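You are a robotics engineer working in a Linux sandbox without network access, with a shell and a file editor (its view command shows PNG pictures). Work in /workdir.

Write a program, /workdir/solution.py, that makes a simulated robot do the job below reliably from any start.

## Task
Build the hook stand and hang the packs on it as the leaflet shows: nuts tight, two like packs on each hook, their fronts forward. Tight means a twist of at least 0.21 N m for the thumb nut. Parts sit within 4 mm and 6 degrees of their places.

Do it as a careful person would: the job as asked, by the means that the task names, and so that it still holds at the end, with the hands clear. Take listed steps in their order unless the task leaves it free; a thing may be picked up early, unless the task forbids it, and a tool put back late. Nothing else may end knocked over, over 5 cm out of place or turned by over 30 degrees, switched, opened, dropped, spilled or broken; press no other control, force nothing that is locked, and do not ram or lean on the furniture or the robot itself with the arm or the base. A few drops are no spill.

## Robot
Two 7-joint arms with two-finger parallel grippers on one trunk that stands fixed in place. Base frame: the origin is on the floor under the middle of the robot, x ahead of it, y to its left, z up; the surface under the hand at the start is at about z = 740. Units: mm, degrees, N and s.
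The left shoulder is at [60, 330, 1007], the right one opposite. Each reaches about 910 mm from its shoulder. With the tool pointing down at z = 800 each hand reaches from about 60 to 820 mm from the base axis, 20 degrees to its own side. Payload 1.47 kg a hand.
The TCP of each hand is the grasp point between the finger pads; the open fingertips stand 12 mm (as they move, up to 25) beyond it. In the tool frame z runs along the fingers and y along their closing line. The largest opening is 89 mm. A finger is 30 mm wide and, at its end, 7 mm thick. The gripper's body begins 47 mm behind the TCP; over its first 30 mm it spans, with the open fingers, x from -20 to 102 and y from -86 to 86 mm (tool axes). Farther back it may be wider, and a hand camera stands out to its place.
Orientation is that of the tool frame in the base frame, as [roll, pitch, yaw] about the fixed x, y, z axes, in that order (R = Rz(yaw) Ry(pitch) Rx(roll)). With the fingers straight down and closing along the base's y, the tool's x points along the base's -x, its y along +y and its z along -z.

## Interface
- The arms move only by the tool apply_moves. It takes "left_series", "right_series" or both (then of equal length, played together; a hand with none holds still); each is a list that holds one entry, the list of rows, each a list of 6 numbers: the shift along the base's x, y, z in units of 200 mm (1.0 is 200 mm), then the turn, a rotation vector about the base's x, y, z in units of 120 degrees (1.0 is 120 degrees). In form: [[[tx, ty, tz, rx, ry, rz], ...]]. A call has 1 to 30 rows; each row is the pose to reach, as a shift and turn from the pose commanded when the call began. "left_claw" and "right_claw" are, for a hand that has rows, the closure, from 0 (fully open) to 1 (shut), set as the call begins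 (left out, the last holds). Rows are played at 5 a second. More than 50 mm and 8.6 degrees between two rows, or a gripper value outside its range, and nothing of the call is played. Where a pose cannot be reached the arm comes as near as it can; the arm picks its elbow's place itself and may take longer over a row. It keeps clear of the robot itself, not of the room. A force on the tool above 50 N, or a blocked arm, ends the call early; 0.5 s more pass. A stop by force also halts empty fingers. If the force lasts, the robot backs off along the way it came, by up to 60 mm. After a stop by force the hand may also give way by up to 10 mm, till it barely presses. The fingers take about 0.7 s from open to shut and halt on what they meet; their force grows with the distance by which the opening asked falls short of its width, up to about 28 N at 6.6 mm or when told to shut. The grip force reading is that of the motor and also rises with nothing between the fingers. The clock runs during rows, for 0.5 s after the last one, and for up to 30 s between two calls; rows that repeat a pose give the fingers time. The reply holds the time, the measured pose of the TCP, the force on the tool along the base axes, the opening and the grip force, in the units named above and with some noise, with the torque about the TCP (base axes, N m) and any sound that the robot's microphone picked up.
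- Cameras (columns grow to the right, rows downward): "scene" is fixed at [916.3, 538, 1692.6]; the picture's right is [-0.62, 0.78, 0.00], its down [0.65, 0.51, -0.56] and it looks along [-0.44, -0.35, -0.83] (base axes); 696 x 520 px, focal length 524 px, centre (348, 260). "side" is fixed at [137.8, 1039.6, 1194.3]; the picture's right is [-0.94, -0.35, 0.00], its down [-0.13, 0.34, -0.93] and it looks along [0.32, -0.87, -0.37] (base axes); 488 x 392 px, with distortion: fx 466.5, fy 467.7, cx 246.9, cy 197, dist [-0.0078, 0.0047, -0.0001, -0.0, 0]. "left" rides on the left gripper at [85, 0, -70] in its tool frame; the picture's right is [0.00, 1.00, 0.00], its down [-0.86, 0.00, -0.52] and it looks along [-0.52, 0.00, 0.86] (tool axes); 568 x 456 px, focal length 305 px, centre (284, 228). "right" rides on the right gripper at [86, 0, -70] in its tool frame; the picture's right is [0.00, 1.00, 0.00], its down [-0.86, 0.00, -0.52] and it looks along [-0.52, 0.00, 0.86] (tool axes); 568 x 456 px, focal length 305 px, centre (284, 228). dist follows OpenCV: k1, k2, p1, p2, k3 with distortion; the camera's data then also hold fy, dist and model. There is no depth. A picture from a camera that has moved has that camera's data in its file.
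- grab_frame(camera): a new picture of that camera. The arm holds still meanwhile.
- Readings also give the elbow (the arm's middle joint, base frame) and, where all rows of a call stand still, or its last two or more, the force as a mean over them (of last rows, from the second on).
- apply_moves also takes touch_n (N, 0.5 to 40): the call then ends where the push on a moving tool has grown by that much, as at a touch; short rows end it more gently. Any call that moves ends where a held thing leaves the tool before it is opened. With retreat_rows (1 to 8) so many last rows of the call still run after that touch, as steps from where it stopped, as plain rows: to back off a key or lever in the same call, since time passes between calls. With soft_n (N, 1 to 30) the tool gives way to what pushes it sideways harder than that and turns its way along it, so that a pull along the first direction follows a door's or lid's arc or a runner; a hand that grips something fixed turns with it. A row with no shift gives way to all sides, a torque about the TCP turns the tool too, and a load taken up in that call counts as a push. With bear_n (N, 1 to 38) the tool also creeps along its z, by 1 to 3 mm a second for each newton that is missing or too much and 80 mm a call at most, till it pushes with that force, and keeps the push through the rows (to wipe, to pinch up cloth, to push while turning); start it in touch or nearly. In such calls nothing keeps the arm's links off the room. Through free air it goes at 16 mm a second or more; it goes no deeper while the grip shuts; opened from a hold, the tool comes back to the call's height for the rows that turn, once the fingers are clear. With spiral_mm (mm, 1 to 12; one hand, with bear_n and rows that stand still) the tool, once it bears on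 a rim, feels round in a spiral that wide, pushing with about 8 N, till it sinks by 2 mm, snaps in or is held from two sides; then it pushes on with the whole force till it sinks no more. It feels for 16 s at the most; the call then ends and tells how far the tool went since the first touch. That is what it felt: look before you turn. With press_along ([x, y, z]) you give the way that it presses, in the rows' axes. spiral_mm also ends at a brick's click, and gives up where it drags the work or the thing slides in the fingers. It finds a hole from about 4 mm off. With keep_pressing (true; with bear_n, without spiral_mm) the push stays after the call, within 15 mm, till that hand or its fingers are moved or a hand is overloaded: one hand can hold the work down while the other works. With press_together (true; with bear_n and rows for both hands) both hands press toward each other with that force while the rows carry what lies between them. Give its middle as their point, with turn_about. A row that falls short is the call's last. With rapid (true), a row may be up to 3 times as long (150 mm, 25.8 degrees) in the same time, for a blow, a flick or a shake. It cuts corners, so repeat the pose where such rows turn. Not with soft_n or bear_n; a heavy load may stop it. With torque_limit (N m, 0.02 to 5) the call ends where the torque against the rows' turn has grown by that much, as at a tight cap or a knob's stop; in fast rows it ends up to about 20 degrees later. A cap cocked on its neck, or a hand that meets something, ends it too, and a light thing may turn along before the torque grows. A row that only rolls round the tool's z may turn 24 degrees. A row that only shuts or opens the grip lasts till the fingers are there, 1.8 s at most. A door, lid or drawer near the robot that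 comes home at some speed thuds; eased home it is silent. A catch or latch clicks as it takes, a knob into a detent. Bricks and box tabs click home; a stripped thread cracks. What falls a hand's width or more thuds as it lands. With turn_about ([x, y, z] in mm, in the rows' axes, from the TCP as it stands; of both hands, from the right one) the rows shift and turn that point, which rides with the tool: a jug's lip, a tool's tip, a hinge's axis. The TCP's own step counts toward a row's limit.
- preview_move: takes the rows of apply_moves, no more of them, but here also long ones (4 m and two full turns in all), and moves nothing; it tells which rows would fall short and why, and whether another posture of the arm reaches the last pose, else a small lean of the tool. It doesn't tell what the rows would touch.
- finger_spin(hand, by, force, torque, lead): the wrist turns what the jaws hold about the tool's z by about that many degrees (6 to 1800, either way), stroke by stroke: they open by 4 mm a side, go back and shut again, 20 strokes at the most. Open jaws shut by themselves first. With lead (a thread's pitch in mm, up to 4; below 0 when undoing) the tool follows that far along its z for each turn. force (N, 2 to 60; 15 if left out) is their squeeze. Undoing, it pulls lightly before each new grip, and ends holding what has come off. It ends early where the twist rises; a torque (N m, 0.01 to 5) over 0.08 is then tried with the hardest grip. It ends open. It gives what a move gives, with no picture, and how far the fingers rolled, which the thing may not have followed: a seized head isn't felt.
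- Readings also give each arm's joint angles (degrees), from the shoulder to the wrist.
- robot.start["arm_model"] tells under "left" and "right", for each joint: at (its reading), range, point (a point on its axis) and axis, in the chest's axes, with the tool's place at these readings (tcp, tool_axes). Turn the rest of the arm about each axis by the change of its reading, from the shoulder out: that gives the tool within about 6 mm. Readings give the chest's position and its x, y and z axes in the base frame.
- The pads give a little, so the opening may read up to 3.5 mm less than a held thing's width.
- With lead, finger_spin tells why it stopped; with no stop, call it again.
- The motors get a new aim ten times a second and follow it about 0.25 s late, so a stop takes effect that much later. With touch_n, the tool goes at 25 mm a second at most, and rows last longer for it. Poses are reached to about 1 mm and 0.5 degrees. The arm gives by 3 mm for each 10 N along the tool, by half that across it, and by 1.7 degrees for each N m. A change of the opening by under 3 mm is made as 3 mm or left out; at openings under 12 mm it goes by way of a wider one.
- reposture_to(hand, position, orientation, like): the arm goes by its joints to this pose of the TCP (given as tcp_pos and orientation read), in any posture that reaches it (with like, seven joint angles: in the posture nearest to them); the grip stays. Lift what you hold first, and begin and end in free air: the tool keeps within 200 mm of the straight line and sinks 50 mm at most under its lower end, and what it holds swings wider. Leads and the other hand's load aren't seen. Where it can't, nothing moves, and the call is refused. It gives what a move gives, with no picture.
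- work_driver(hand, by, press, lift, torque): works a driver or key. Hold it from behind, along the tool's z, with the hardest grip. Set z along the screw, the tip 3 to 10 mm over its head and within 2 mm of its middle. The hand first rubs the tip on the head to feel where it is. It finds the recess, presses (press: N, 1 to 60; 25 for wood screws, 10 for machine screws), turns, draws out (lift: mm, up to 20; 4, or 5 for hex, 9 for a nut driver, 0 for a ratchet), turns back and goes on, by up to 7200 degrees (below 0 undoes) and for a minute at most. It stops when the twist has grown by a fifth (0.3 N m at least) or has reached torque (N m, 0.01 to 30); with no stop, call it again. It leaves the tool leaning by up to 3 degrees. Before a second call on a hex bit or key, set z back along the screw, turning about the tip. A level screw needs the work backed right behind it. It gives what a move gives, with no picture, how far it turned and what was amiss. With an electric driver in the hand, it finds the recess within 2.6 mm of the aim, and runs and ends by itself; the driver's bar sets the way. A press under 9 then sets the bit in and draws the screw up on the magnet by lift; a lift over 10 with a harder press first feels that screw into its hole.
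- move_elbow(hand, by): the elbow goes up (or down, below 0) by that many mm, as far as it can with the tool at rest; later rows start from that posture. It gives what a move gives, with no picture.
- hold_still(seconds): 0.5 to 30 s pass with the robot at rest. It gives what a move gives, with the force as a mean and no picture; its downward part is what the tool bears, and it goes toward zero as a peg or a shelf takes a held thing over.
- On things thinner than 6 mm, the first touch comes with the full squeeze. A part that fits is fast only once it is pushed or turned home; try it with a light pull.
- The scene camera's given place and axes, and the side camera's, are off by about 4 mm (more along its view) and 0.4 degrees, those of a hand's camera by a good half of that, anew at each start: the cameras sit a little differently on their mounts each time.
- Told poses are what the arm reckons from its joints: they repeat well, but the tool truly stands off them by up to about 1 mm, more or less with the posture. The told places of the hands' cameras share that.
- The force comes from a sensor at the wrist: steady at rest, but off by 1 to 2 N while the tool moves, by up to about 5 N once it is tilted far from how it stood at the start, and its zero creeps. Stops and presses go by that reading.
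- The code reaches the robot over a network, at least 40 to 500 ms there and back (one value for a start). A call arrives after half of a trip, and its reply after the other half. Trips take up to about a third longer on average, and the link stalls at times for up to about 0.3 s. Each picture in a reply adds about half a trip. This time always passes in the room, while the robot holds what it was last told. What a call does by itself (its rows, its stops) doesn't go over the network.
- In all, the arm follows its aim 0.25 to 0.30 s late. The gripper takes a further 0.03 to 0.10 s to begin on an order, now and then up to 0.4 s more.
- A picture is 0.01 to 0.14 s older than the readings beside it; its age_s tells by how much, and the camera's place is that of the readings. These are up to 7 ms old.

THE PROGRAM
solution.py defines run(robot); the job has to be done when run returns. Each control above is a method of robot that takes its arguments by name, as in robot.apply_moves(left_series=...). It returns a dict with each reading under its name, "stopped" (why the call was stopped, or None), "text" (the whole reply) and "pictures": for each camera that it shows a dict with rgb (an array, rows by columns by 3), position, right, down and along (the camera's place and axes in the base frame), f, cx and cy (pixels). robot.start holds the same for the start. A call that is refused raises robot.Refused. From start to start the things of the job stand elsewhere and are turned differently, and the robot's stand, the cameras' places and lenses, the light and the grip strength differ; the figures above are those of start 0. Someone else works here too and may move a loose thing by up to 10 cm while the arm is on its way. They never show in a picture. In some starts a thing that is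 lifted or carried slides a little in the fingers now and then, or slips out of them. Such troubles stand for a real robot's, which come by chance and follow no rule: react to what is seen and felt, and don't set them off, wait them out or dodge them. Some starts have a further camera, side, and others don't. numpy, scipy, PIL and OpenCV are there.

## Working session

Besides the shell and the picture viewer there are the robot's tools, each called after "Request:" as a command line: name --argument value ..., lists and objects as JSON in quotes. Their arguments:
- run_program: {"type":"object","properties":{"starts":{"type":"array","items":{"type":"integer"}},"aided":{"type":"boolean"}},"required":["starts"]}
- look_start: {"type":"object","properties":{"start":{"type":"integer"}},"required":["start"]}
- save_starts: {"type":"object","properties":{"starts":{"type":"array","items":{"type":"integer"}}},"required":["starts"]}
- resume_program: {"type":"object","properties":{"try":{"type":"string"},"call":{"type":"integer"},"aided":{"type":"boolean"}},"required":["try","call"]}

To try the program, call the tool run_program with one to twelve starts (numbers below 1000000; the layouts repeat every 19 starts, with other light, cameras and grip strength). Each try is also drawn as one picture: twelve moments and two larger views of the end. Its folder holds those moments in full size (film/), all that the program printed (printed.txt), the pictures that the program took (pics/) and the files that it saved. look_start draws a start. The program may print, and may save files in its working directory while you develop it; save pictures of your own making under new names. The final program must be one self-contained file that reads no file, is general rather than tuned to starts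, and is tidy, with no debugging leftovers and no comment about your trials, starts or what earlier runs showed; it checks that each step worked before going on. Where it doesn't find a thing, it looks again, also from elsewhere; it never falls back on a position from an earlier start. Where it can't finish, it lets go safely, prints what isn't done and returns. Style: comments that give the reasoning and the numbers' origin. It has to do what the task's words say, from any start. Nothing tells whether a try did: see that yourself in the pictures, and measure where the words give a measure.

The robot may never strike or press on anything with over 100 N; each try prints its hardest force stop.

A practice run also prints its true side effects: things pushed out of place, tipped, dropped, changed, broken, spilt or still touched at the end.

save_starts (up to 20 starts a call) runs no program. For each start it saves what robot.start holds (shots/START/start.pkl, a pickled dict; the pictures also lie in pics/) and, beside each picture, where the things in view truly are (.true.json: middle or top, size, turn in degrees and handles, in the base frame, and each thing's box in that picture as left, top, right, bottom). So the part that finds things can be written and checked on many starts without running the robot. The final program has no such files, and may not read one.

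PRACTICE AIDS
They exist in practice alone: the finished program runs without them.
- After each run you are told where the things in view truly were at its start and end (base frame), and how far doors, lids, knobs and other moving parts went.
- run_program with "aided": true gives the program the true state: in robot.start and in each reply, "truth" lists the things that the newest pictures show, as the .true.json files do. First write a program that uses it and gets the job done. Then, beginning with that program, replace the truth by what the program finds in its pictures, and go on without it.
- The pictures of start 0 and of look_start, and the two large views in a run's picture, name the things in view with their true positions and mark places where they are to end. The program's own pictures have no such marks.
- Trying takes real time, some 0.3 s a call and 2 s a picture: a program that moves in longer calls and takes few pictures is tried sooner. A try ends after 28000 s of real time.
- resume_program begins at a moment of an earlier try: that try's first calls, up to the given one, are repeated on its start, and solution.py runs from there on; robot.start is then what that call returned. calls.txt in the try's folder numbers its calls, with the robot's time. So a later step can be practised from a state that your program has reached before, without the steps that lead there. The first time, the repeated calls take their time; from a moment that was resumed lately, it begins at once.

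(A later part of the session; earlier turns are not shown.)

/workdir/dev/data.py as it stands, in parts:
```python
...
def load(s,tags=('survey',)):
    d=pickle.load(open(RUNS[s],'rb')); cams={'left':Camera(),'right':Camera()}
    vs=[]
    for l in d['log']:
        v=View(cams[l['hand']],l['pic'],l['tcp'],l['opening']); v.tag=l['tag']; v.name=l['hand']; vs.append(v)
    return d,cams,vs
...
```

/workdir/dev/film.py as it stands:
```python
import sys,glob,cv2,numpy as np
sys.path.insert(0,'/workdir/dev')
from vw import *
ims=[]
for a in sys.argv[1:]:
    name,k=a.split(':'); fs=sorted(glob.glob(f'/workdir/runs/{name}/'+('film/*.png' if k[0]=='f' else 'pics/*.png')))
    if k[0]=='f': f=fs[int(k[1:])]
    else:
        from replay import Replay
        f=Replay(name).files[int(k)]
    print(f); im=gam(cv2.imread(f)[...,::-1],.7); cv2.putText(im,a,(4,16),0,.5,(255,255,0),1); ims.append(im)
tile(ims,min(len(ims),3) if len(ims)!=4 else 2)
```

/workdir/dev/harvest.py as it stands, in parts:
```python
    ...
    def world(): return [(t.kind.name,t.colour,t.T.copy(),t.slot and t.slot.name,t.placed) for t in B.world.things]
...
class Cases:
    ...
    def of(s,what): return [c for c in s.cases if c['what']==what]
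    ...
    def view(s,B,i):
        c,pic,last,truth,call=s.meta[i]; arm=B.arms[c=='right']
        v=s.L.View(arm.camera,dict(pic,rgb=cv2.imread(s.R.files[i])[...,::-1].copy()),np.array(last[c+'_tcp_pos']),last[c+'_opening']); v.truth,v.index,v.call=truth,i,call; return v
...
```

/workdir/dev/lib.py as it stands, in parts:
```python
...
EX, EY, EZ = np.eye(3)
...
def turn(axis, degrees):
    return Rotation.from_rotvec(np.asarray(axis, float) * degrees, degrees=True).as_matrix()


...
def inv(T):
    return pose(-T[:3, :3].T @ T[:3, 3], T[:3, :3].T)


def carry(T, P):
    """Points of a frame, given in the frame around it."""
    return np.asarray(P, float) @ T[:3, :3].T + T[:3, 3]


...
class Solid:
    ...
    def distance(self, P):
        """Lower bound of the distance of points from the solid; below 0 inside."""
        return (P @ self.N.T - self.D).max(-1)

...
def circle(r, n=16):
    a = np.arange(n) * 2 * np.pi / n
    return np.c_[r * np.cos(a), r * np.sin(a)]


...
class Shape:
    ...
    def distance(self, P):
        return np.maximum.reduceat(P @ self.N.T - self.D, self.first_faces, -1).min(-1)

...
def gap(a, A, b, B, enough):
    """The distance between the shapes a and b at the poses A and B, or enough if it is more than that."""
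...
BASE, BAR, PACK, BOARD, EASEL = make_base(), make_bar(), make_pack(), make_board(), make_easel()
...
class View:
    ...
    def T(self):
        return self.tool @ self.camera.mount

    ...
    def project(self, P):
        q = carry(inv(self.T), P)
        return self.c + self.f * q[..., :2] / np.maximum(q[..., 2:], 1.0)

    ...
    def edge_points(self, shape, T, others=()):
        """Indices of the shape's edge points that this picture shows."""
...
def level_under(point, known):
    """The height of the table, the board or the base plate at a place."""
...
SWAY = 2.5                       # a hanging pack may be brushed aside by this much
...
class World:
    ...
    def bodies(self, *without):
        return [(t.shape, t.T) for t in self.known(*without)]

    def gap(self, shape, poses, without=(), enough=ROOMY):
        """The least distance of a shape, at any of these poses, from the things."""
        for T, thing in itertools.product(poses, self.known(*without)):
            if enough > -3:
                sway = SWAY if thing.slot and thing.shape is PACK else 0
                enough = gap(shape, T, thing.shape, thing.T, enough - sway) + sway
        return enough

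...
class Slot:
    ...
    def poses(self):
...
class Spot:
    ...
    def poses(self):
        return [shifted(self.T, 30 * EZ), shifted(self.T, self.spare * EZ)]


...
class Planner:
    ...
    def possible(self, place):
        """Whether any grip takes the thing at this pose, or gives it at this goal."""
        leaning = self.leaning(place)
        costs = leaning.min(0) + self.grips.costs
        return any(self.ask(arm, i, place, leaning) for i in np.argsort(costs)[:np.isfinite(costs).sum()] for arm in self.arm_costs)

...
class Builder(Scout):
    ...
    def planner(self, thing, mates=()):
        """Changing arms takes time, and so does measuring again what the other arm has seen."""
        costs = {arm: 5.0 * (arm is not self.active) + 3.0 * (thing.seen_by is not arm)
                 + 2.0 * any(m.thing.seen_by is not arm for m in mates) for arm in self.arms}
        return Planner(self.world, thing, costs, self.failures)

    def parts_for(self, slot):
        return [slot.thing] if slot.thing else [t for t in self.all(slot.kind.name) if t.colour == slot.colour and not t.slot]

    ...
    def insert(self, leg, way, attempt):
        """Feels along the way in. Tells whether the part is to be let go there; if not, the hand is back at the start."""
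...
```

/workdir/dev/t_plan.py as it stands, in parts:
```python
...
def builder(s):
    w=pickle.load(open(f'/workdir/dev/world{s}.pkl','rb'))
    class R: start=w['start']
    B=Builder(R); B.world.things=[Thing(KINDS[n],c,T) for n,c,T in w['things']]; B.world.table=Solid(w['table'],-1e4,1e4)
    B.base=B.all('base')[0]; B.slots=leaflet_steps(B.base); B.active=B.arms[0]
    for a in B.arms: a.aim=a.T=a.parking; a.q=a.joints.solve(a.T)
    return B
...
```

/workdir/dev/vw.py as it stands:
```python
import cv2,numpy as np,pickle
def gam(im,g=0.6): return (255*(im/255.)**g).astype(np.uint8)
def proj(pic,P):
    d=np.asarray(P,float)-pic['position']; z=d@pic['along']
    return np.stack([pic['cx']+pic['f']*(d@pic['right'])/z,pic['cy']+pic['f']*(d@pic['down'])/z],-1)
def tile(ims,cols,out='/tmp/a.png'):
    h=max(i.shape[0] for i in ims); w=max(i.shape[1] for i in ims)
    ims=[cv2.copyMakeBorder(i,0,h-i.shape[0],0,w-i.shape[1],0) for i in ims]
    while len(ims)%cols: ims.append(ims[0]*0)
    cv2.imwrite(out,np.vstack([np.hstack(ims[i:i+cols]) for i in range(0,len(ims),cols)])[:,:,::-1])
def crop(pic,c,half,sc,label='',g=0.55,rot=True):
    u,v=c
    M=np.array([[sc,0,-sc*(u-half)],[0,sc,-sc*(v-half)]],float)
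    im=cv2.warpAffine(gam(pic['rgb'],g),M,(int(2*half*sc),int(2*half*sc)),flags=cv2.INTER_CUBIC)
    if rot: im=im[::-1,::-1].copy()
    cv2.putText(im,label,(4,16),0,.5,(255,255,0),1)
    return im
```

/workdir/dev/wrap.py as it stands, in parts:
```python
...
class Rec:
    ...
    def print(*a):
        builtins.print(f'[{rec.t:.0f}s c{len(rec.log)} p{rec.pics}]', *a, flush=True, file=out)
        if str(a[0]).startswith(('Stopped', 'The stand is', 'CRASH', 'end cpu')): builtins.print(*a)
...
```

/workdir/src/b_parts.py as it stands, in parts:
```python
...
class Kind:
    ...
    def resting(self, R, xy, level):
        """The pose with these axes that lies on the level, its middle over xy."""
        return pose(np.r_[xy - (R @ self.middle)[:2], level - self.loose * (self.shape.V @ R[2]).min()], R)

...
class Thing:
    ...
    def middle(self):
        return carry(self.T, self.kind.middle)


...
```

View /tmp/a.png

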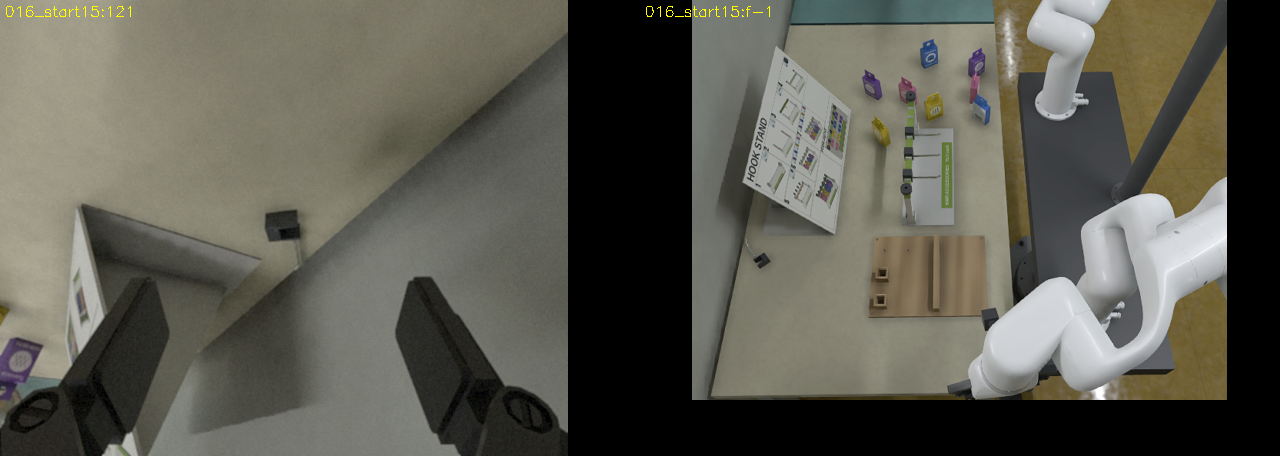

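```bash
cd /workdir; cat > dev/t_drop.py <<'E'
"""things dropped round the stand at each stage: is there any first leg? usage: layout seed n"""
import sys; sys.path.insert(0,'/workdir/dev')
from t_plan import *
def drops(s,seed,n):
    rng=np.random.default_rng(seed); B=builder(s)
    for slot in B.slots:
        things=B.parts_for(slot); thing=things[0]; others=things[1:]
        if slot.name in ('right post','left nut','hook 2','hook 4','back yellow pack','front yellow pack','front purple pack'):
            for o in others: o.colour='x'
            for j in range(n):
                R=thing.kind.rests[rng.integers(len(thing.kind.rests))]; near=slot.poses()[0][:2,3]
                for k in range(500):
                    p=near+rng.normal(0,60+k/3,2); T=thing.kind.resting(turn(EZ,rng.uniform(0,360))@R,p,level_under(np.r_[p,0],B.world.things)+.02)
                    if B.world.gap(thing.shape,[T],[thing],5)>-.01+(SWAY if 'pack' in slot.name else 0)*0 and B.world.table.distance(np.r_[p,720])<-30: break
                save=[(t,t.T) for t in B.world.things]; thing.T=T
                yield B,slot,thing
                for t,X in save: t.T=X
                slot.thing=thing.slot=None
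            for o in others: o.colour=slot.colour
        thing.T=slot.poses()[-1]; slot.thing=thing; thing.slot=slot; thing.placed=True
if __name__=='__main__':
    s=int(sys.argv[1]); good=0
    for B,slot,thing in drops(s,int(sys.argv[2]),int(sys.argv[3])):
        t0=time.time(); ok=B.planner(thing).possible(thing.T); good+=ok
        if not ok: print(s,slot.name,'up',thing.T[2,:3].round().astype(int),'at',thing.middle.round(),'in base',(carry(inv(B.base.T),thing.middle)-(0,45,0)).round(),f'{time.time()-t0:.0f}s',flush=True)
    print('good',good)
E
(python3 dev/t_drop.py 0 1 10 > /tmp/d0.txt; python3 dev/t_drop.py 9 1 10 >> /tmp/d0.txt) & (python3 dev/t_drop.py 4 2 10 > /tmp/d1.txt; python3 dev/t_drop.py 13 2 10 >> /tmp/d1.txt); wait; cat /tmp/d0.txt /tmp/d1.txt
```

```text
0 left nut up [0 0 1] at [539. 130. 749.] in base [-98.  39.   9.] 0s
0 left nut up [0 0 1] at [489. 143. 756.] in base [-107.  -11.   16.] 1s
0 hook 4 up [1 0 0] at [465. -61. 757.] in base [ 97. -20.  17.] 0s
0 hook 4 up [1 0 0] at [ 453. -140.  750.] in base [177. -26.  10.] 0s
0 back yellow pack up [0 1 0] at [407.  28. 758.] in base [ 13. -84.  18.] 1s
0 front yellow pack up [ 0 -1  0] at [478.  37. 758.] in base [ -1. -15.  18.] 0s
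0 front yellow pack up [ 0 -1  0] at [404. 112. 758.] in base [-71. -94.  18.] 0s
0 front purple pack up [0 1 0] at [439. -34. 758.] in base [ 72. -48.  18.] 0s
good 62
9 left nut up [ 0  0 -1] at [ 497. -178.  756.] in base [-102.    5.   16.] 0s
9 hook 2 up [0 0 1] at [ 560. -107.  763.] in base [-12. -23.  23.] 3s
9 hook 4 up [1 0 0] at [577. -37. 757.] in base [59. -9. 17.] 0s
9 hook 4 up [ 0 -1  0] at [591.  -8. 758.] in base [ 92. -10.  18.] 1s
9 back yellow pack up [ 0 -1  0] at [ 582. -167.  758.] in base [-57. -68.  18.] 0s
9 back yellow pack up [-1  0  0] at [ 597. -129.  773.] in base [-16. -66.  33.] 1s
9 front yellow pack up [ 0 -1  0] at [626. -83. 758.] in base [ 38. -73.  18.] 1s
9 front yellow pack up [-1  0  0] at [ 614. -157.  773.] in base [-34. -93.  33.] 4s
9 front yellow pack up [0 0 1] at [ 580. -135.  796.] in base [-29. -53.  56.] 1s
9 front purple pack up [ 0 -1  0] at [627. -69. 758.] in base [ 51. -68.  18.] 0s
9 front purple pack up [ 0 -1  0] at [686. -12. 758.] in base [128. -98.  18.] 1s
good 59
4 left nut up [1 0 0] at [714.  97. 754.] in base [-136.   54.   14.] 1s
4 left nut up [ 0  0 -1] at [707.  67. 749.] in base [-106.   48.    9.] 0s
4 left nut up [1 0 0] at [699.  53. 754.] in base [-92.  40.  14.] 1s
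4 left nut up [ 0  0 -1] at [725.  23. 749.] in base [-62.  66.   9.] 1s
4 hook 2 up [1 0 0] at [645.  51. 757.] in base [-90. -15.  17.] 0s
4 hook 2 up [1 0 0] at [708. -72. 750.] in base [33. 48. 10.] 0s
4 hook 4 up [1 0 0] at [592. -51. 757.] in base [ 12. -68.  17.] 1s
4 hook 4 up [1 0 0] at [609. -58. 757.] in base [ 19. -51.  17.] 0s
4 hook 4 up [0 0 1] at [ 668. -134.  763.] in base [95.  8. 23.] 1s
4 hook 4 up [ 0 -1  0] at [ 704. -115.  751.] in base [76. 44. 11.] 1s
4 hook 4 up [ 0  0 -1] at [ 698. -209.  756.] in base [170.  38.  16.] 1s
4 back yellow pack up [1 0 0] at [602.  43. 773.] in base [-82. -58.  33.] 1s
4 front yellow pack up [-1  0  0] at [568. -72. 773.] in base [ 33. -91.  33.] 1s
4 front yellow pack up [1 0 0] at [560. -41. 773.] in base [   2. -100.   33.] 1s
good 56
13 left nut up [1 0 0] at [686.  22. 754.] in base [-82.  40.  14.] 0s
13 left nut up [ 0  0 -1] at [646.  41. 756.] in base [-101.   -0.   16.] 1s
13 hook 2 up [0 0 1] at [700.  12. 756.] in base [-73.  54.  16.] 0s
13 hook 2 up [ 0 -1  0] at [704. -85. 751.] in base [24. 59. 11.] 1s
13 hook 2 up [1 0 0] at [658. -50. 757.] in base [-10.  13.  17.] 0s
13 hook 4 up [0 0 1] at [627. -93. 763.] in base [ 33. -18.  23.] 1s
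13 hook 4 up [0 0 1] at [ 625. -143.  763.] in base [ 83. -19.  23.] 1s
13 hook 4 up [0 0 1] at [ 630. -174.  763.] in base [114. -14.  23.] 0s
13 back yellow pack up [0 0 1] at [554. -93. 796.] in base [ 34. -90.  56.] 2s
13 back yellow pack up [ 0 -1  0] at [621. -18. 758.] in base [-42. -25.  18.] 0s
13 back yellow pack up [0 0 1] at [559. -85. 796.] in base [ 26. -86.  56.] 2s
13 back yellow pack up [1 0 0] at [671.  32. 773.] in base [-92.  24.  33.] 0s
13 front yellow pack up [0 1 0] at [581. -98. 758.] in base [ 38. -64.  18.] 0s
13 front yellow pack up [0 0 1] at [591. -41. 796.] in base [-18. -54.  56.] 1s
13 front purple pack up [ 0 -1  0] at [633. -77. 758.] in base [ 17. -12.  18.] 0s
13 front purple pack up [0 1 0] at [ 585. -156.  758.] in base [ 96. -60.  18.] 0s
13 front purple pack up [ 0 -1  0] at [568. -59. 758.] in base [  0. -77.  18.] 1s
good 53
```

```bash
cd /workdir; python3 - <<'E'
import pickle,glob,numpy as np
for f in sorted(glob.glob('dev/cases/*.pkl')):
    d=pickle.load(open(f,'rb')); t=d['table']; e=[w[2][:2,3].round() for w in d['cases'][-1]['world'] if w[0]=='easel']; b=[w[2][:2,3].round() for w in d['cases'][-1]['world'] if w[0]=='base']
    print(f[10:],t.min(0).round(),t.max(0).round(),e,b)
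for f in sorted(glob.glob('dev/world*.pkl')):
    t=np.array(pickle.load(open(f,'rb'))['table']); print(f,t.min(0).round(),t.max(0).round(),end='; ')
E
python3 dev/film.py 016_start15:f5 016_start4:f5 016_start10:f5 016_start2:f5 016_start1:f5 016_start13:f5
```

```text
013_start0.pkl [ 237. -536.] [927. 652.] [array([705., 126.])] [array([448.,  38.])]
013_start1.pkl [ 282. -635.] [975. 574.] [array([742., -77.])] [array([566., -34.])]
013_start12.pkl [ 381. -689.] [1089.  517.] [array([ 849., -144.])] [array([696., -66.])]
013_start14.pkl [ 231. -635.] [930. 562.] [array([614., -61.])] [array([441., -22.])]
013_start5.pkl [ 231. -587.] [933. 613.] [array([679.,  33.])] [array([461.,  30.])]
013_start6.pkl [ 228. -691.] [931. 520.] [array([688., -59.])] [array([467., -75.])]
013_start8.pkl [ 180. -641.] [882. 559.] [array([649., -68.])] [array([438., -19.])]
013_start9.pkl [ 333. -689.] [1029.  511.] [array([807., -53.])] [array([ 585., -106.])]
016_start1.pkl [ 282. -635.] [975. 568.] [array([742., -77.])] [array([565., -34.])]
016_start10.pkl [ 282. -689.] [981. 514.] [array([ 744., -198.])] [array([515., -90.])]
016_start11.pkl [ 231. -641.] [933. 571.] [array([698., -99.])] [array([464., -39.])]
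016_start13.pkl [ 330. -587.] [1032.  616.] [array([790.,  91.])] [array([598., -59.])]
016_start15.pkl [ 231. -689.] [930. 517.] [array([ 684., -102.])] [array([444., -77.])]
016_start16.pkl [ 282. -584.] [978. 610.] [array([716.,  53.])] [array([561., -19.])]
016_start17.pkl [ 231. -593.] [930. 613.] [array([693.,  18.])] [array([506., -70.])]
016_start18.pkl [ 282. -686.] [981. 514.] [array([745., -85.])] [array([553., -72.])]
016_start2.pkl [ 282. -692.] [978. 529.] [array([ 694., -169.])] [array([528., -80.])]
016_start4.pkl [ 381. -638.] [1080.  568.] [array([ 832., -113.])] [array([615., -39.])]
dev/world0.pkl [ 237. -536.] [927. 652.]; dev/world1.pkl [ 282. -638.] [978. 568.]; dev/world12.pkl [ 381. -689.] [1089.  517.]; dev/world13.pkl [ 330. -590.] [1032.  616.]; dev/world14.pkl [ 231. -635.] [930. 565.]; dev/world16.pkl [ 278. -587.] [979. 608.]; dev/world17.pkl [ 231. -593.] [930. 610.]; dev/world18.pkl [ 282. -686.] [981. 520.]; dev/world2.pkl [ 282. -689.] [978. 526.]; dev/world3.pkl [ 230. -640.] [931. 561.]; dev/world4.pkl [ 381. -638.] [1077.  565.]; dev/world6.pkl [ 228. -691.] [931. 518.]; dev/world8.pkl [ 180. -641.] [882. 559.]; dev/world9.pkl [ 333. -689.] [1029.  508.]; /workdir/runs/016_start15/film/05_228s.png
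/workdir/runs/016_start4/film/05_217s.png
/workdir/runs/016_start10/film/05_299s.png
/workdir/runs/016_start2/film/05_297s.png
/workdir/runs/016_start1/film/05_340s.png
/workdir/runs/016_start13/film/05_401s.png
```

View /tmp/a.png

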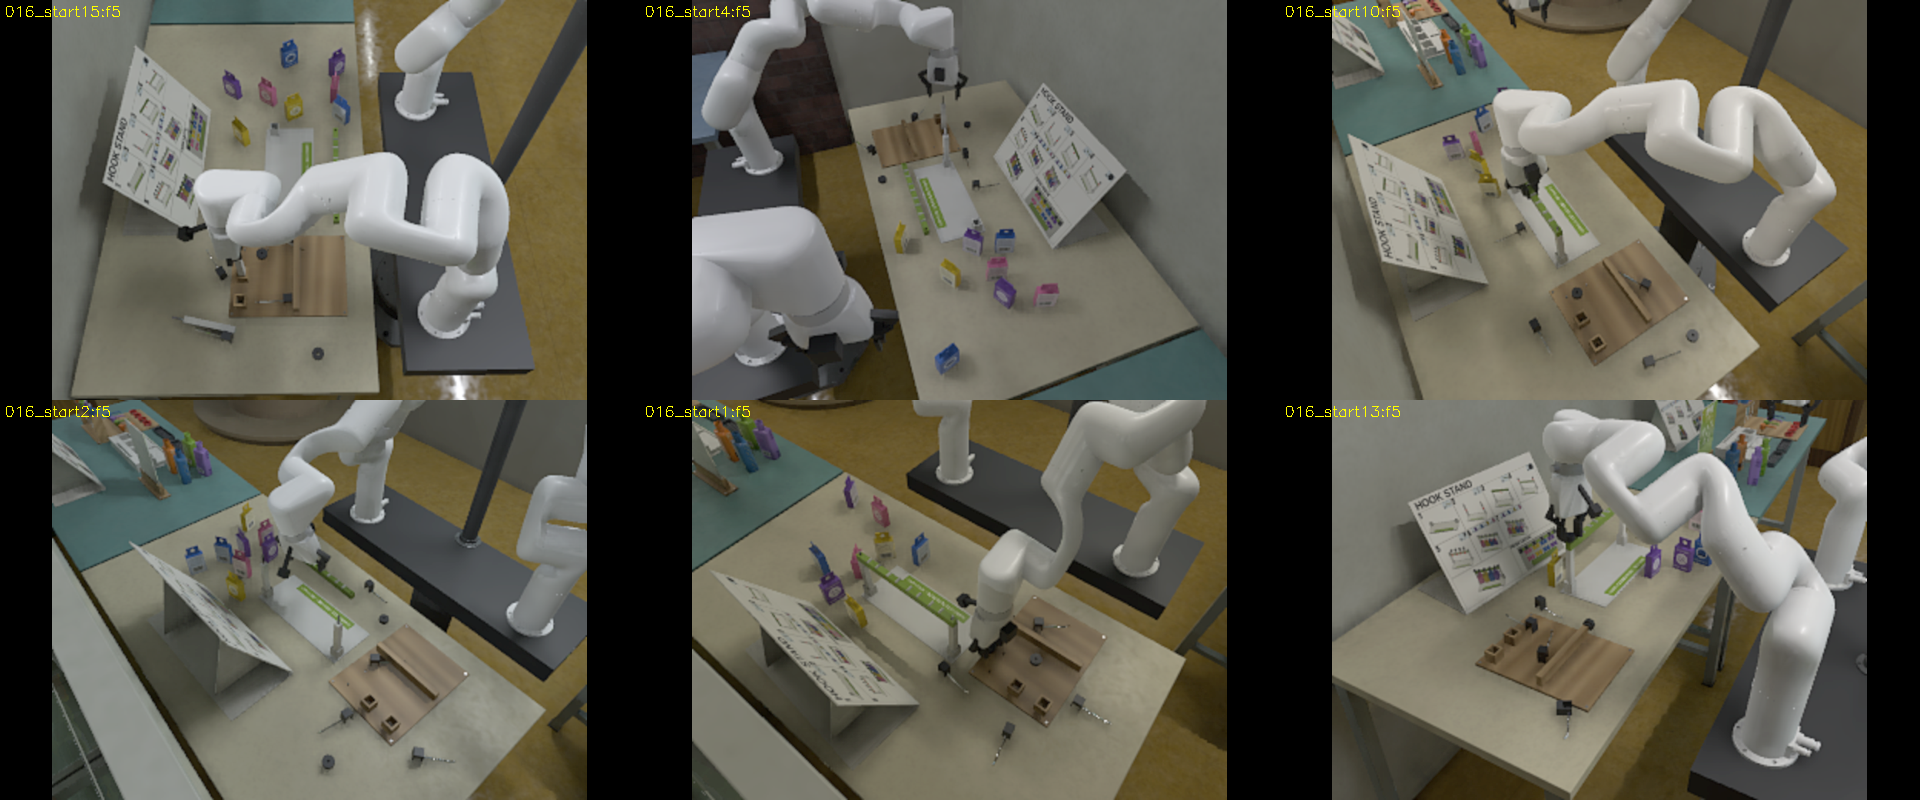

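```bash
cd /workdir; for s in 1 2 10 13 16 17 18; do echo $s; grep "review" runs/016_start$s/log.txt | head -17 | sed 's/.*review //' | tr '\n' ';' | sed 's/ pack//g'; echo; done; cat > /tmp/t7.py <<'E'
import sys; sys.path.insert(0,'/workdir/dev')
from harvest import *
import lib as L
from lib import *
ims=[]
for name in ('016_start2','016_start16','016_start17'):
    C=Cases(name,L); cs=C.of('judge'); k=max(i for i,c in enumerate(cs) if c['slot']=='front purple pack'); c=cs[k+1]; B=C.builder(c); t=B.world.things[c['thing']]
    for i in [c['views'][0]-3]+c['views']:
        v=C.view(B,i); im=gam(v.rgb,.7).copy()
        for u in v.project(carry(t.T,PACK.P[v.edge_points(PACK,t.T,B.world.bodies(t))])): cv2.circle(im,(int(u[0]),int(u[1])),0,(255,0,0),-1)
        ims.append(im)
tile(ims,3)
E
python3 /tmp/t7.py
```

```text
1
left post 0.74 0.3 1.6;right post 0.60 1.2 0.4;crossbar 0.80 0.5 0.9;left nut 0.68 1.2 0.7;right nut 0.62 0.6 0.5;hook 1 0.65 1.3 2.2;hook 2 0.69 1.6 2.8;hook 3 0.66 1.2 2.3;hook 4 0.65 1.1 2.3;back pink 0.62 1.4 2.5;back yellow 0.76 2.2 1.6;back blue 0.69 0.7 0.4;back purple 0.75 0.8 0.4;front pink 0.67 0.7 0.8;front yellow 0.70 1.4 1.6;front blue 0.70 0.5 0.8;front purple 0.72 0.7 0.3;
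2
left post 0.78 0.6 0.8;right post 0.70 0.3 2.1;crossbar 0.87 2.0 0.3;left nut 0.64 1.8 0.4;right nut 0.59 1.7 0.9;hook 1 0.71 1.7 3.2;hook 2 0.76 3.0 2.5;hook 3 0.72 2.2 3.6;hook 4 0.68 1.1 3.1;back pink 0.76 1.4 3.3;back yellow 0.84 2.0 3.4;back blue 0.79 1.2 3.9;back purple 0.85 0.3 0.5;front pink 0.80 1.3 2.2;front yellow 0.83 0.8 7.3;front blue 0.75 1.0 1.8;front purple 0.77 0.4 0.8;
10
left post 0.67 0.7 2.2;right post 0.47 0.3 2.3;crossbar 0.66 1.0 1.2;left nut 0.59 1.1 0.5;right nut 0.62 0.9 0.7;hook 1 0.58 1.7 2.4;hook 2 0.65 1.5 2.4;hook 3 0.59 1.2 2.5;hook 4 0.57 0.7 1.3;back pink 0.61 1.7 2.9;back yellow 0.71 1.1 2.6;back blue 0.60 1.6 2.9;back purple 0.60 1.1 0.8;front pink 0.60 1.5 1.0;front yellow 0.64 2.0 2.6;front blue 0.62 1.7 2.0;front purple 0.70 0.9 0.8;
13
left post 0.88 3.5 1.3;right post 0.72 0.9 0.5;crossbar 0.79 0.6 1.0;left nut 0.59 4.8 0.8;right nut 0.62 1.4 0.6;hook 1 0.70 3.6 3.2;hook 2 0.68 0.7 2.3;hook 3 0.71 1.1 2.9;hook 4 0.72 0.9 3.0;back pink 0.62 4.1 1.6;back yellow 0.83 0.8 3.0;back blue 0.76 1.4 4.0;back purple 0.68 0.7 0.4;front pink 0.81 0.7 2.4;front yellow 0.84 0.1 0.8;front blue 0.83 1.3 1.8;front purple 0.80 0.9 0.8;
16
left post 0.77 1.9 2.2;right post 0.68 0.9 0.9;crossbar 0.81 0.7 0.4;left nut 0.63 2.6 0.8;right nut 0.48 0.9 0.3;hook 1 0.67 1.5 2.3;hook 2 0.62 1.3 3.6;hook 3 0.66 1.3 3.3;hook 4 0.71 1.1 2.6;back pink 0.75 1.3 3.1;back yellow 0.75 1.6 1.9;back blue 0.68 1.7 3.0;back purple 0.74 0.9 0.7;front pink 0.74 1.9 1.9;front yellow 0.78 1.0 0.3;front blue 0.82 1.4 0.5;front purple 0.79 1.5 0.9;
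17
left post 0.70 1.3 0.8;right post 0.67 1.6 0.9;crossbar 0.69 1.1 0.4;left nut 0.47 1.8 0.6;right nut 0.65 0.7 0.2;hook 1 0.69 1.2 1.1;hook 2 0.74 1.9 1.1;hook 3 0.69 1.0 1.0;hook 4 0.66 1.4 2.5;back pink 0.73 2.3 2.5;back yellow 0.62 2.3 4.1;back blue 0.53 2.1 2.6;back purple 0.50 1.5 1.2;front pink 0.76 1.3 1.3;front yellow 0.21 0.6 0.7;front blue 0.67 1.1 0.3;front purple 0.68 2.1 0.6;
18
left post 0.75 1.6 4.4;right post 0.83 0.1 1.4;crossbar 0.67 0.6 1.1;left nut 0.58 0.6 0.2;right nut 0.48 0.9 1.4;hook 1 0.63 0.6 2.1;hook 2 0.62 0.5 1.5;hook 3 0.68 0.4 1.7;hook 4 0.68 1.1 1.9;back pink 0.62 1.1 3.2;back yellow 0.62 1.0 3.3;back blue 0.64 1.0 3.4;back purple 0.60 1.5 0.5;front pink 0.65 1.7 2.0;front yellow 0.68 0.8 0.9;front blue 0.65 0.8 0.8;front purple 0.71 1.7 1.2;
```

View /tmp/a.png

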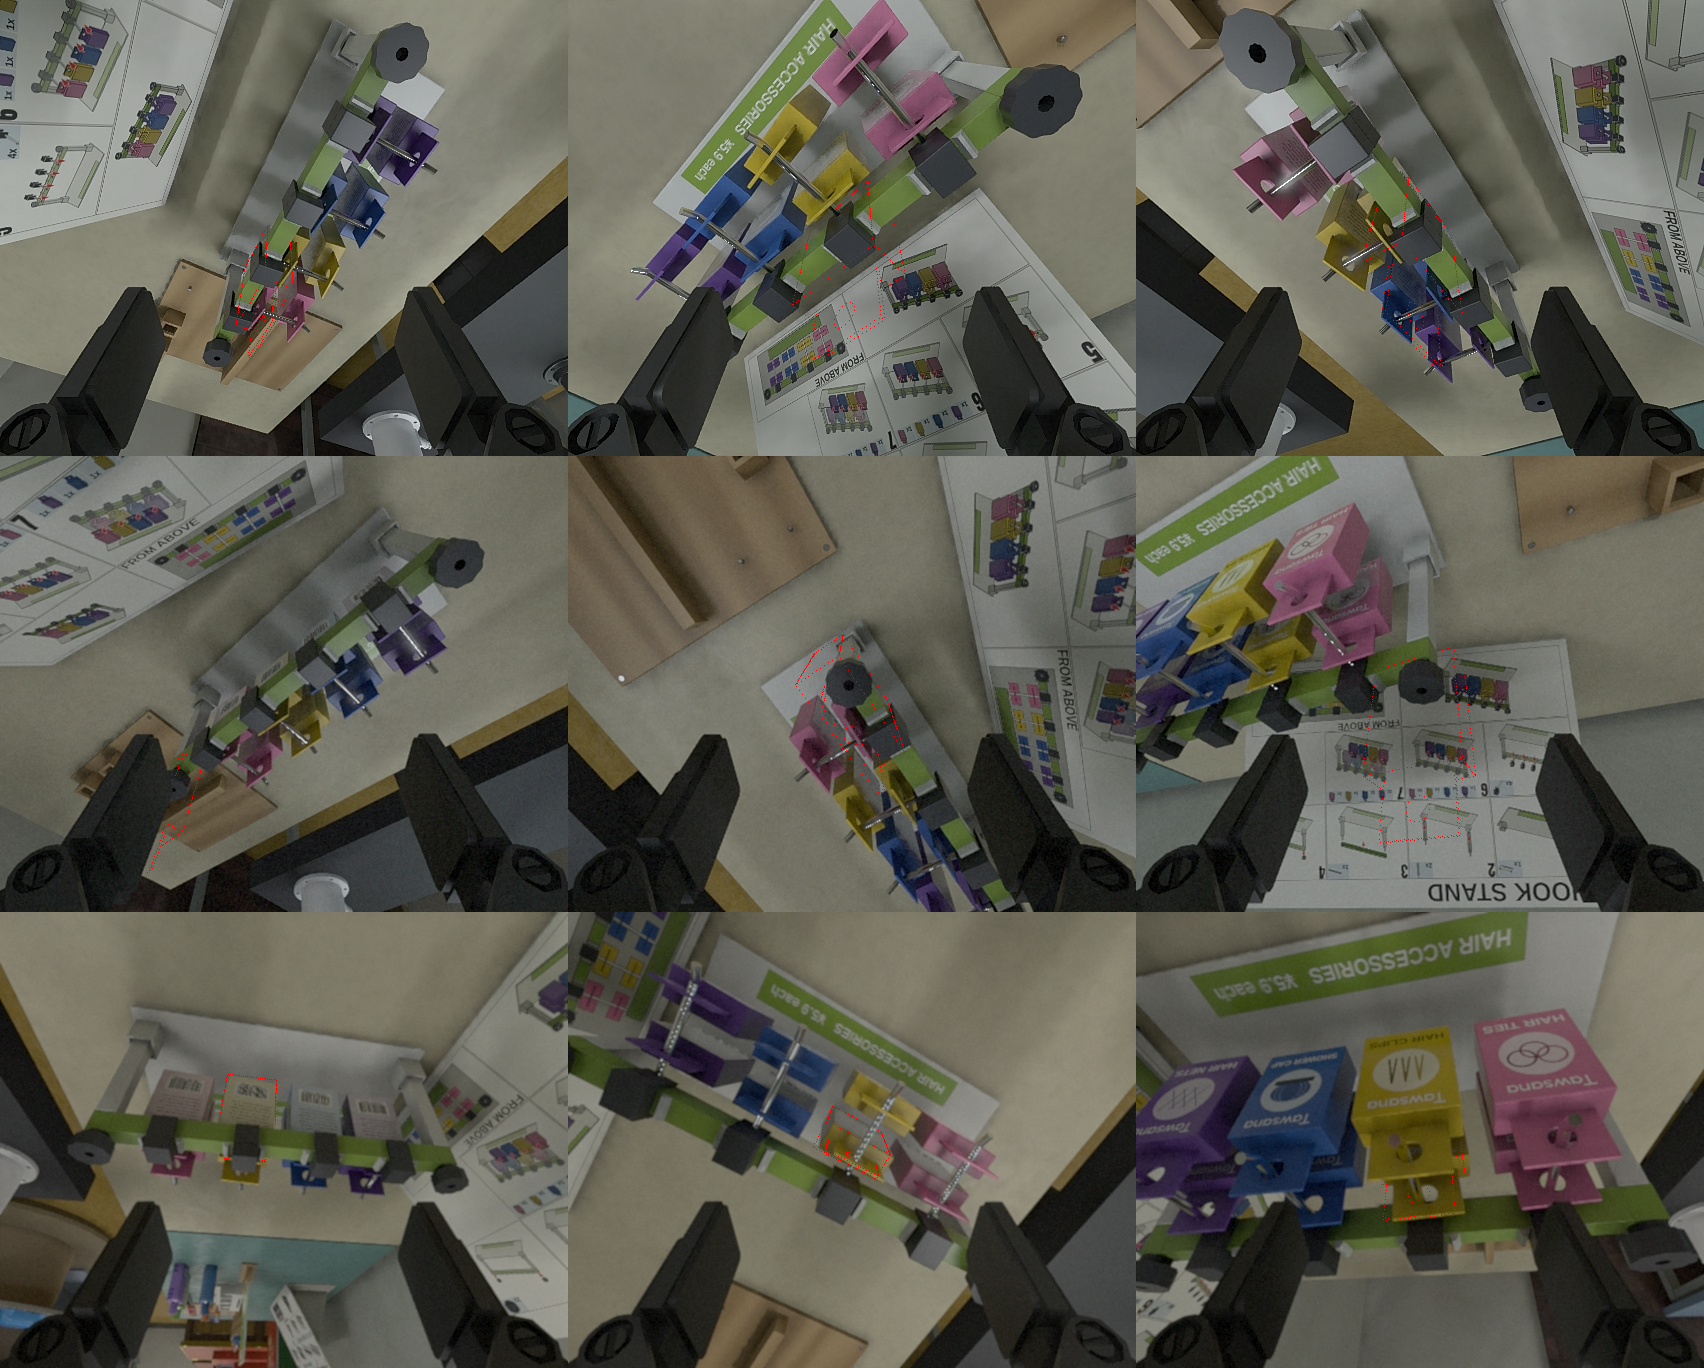

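```bash
cd /workdir; cat > /tmp/t8.py <<'E'
import sys; sys.path.insert(0,'/workdir/dev')
from harvest import *
import lib as L
from lib import *
np.set_printoptions(suppress=True,linewidth=200,precision=1)
for name in ('016_start2','016_start16'):
    C=Cases(name,L); cs=C.of('judge'); k=max(i for i,c in enumerate(cs) if c['slot']=='front purple pack')
    for c in cs[k:k+4]:
        B=C.builder(c); t=B.world.things[c['thing']]; v=C.view(B,c['views'][0])
        print(c['call'],c['slot'],c['views'],t,t.T[:3,3],c.get('T',np.eye(4))[:3,3],v.origin,v.call,len(C.meta),len(C.R.files))
E
python3 /tmp/t8.py; tail -22 runs/016_start16/log.txt | cut -c1-170; ls runs/016_start16/pics | tail -12
```

```text
543 front purple pack [169, 170] purple pack [ 514.4 -179.4  793.8] [ 515.9 -178.4  792.1] [ 588.8 -244.  1003.4] 541 195 195
555 hook 2 [175, 176] hook [570.3 -44.4 873.2] [571.6 -43.5 876.1] [ 495.8   20.2 1048.7] 553 195 195
559 back pink pack [177, 178] pink pack [547.5  19.4 791.4] [547.8  18.9 792. ] [ 527.2  143.3 1043.6] 557 195 195
563 back yellow pack [179, 180] yellow pack [549.6 -45.6 790.9] [551.1 -46.3 792. ] [ 481.1  -44.  1067.8] 561 195 195
498 front purple pack [158, 159] purple pack [ 549.3 -118.1  793.8] [ 550.6 -120.3  792.5] [ 599.9 -117.9 1025.2] 496 180 180
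512 left nut [164, 165] nut [598.6 127.6 894.7] [596.9 128.7 894.8] [ 623.4  171.4 1085.8] 510 180 180
517 back pink pack [166, 167] pink pack [579.9  80.5 792.9] [579.6  79.  792.7] [ 484.9  159.1 1048.3] 514 180 180
522 back blue pack [168, 169] blue pack [586.3 -51.2 792.8] [586.9 -52.  792.3] [ 537.5 -134.9 1005. ] 519 180 180
[1547s c517 p168] review back yellow pack 0.75 1.6 1.9
[1547s c517 p168] review back blue pack 0.68 1.7 3.0
[1559s c522 p170] The back blue pack sits 2.5 mm and 178.2 degrees off its place.
[1559s c522 p170] review back purple pack 0.74 0.9 0.7
[1559s c522 p170] review front pink pack 0.74 1.9 1.9
[1559s c522 p170] review front yellow pack 0.78 1.0 0.3
[1559s c522 p170] review front blue pack 0.82 1.4 0.5
[1559s c522 p170] review front purple pack 0.79 1.5 0.9
[1559s c522 p170] Setback: no grip brings a part to the place of the back blue pack.
[1577s c527 p172] The back blue pack sits 2.4 mm and 177.7 degrees off its place.
[1577s c527 p172] Setback: no grip brings a part to the place of the back blue pack.
[1594s c532 p174] The back blue pack sits 1.8 mm and 178.6 degrees off its place.
[1594s c532 p174] Setback: no grip brings a part to the place of the back blue pack.
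[1608s c537 p176] The back blue pack sits 1.4 mm and 178.7 degrees off its place.
[1608s c537 p176] Setback: no grip brings a part to the place of the back blue pack.
[1622s c542 p178] The back blue pack sits 1.6 mm and 178.6 degrees off its place.
[1622s c542 p178] Setback: no grip brings a part to the place of the back blue pack.
[1635s c547 p180] The back blue pack sits 1.5 mm and 178.6 degrees off its place.
[1635s c547 p180] Setback: no grip brings a part to the place of the back blue pack.
[1635s c547 p180] Stopped: the back blue pack cannot be put in place.
[1644s c549 p180] Not done: back blue pack.
[1644s c549 p180] end cpu 204
587_right.json
587_right.png
590_right.json
590_right.png
592_right.json
592_right.png
595_right.json
595_right.png
597_right.json
597_right.png
600_right.json
600_right.png
```

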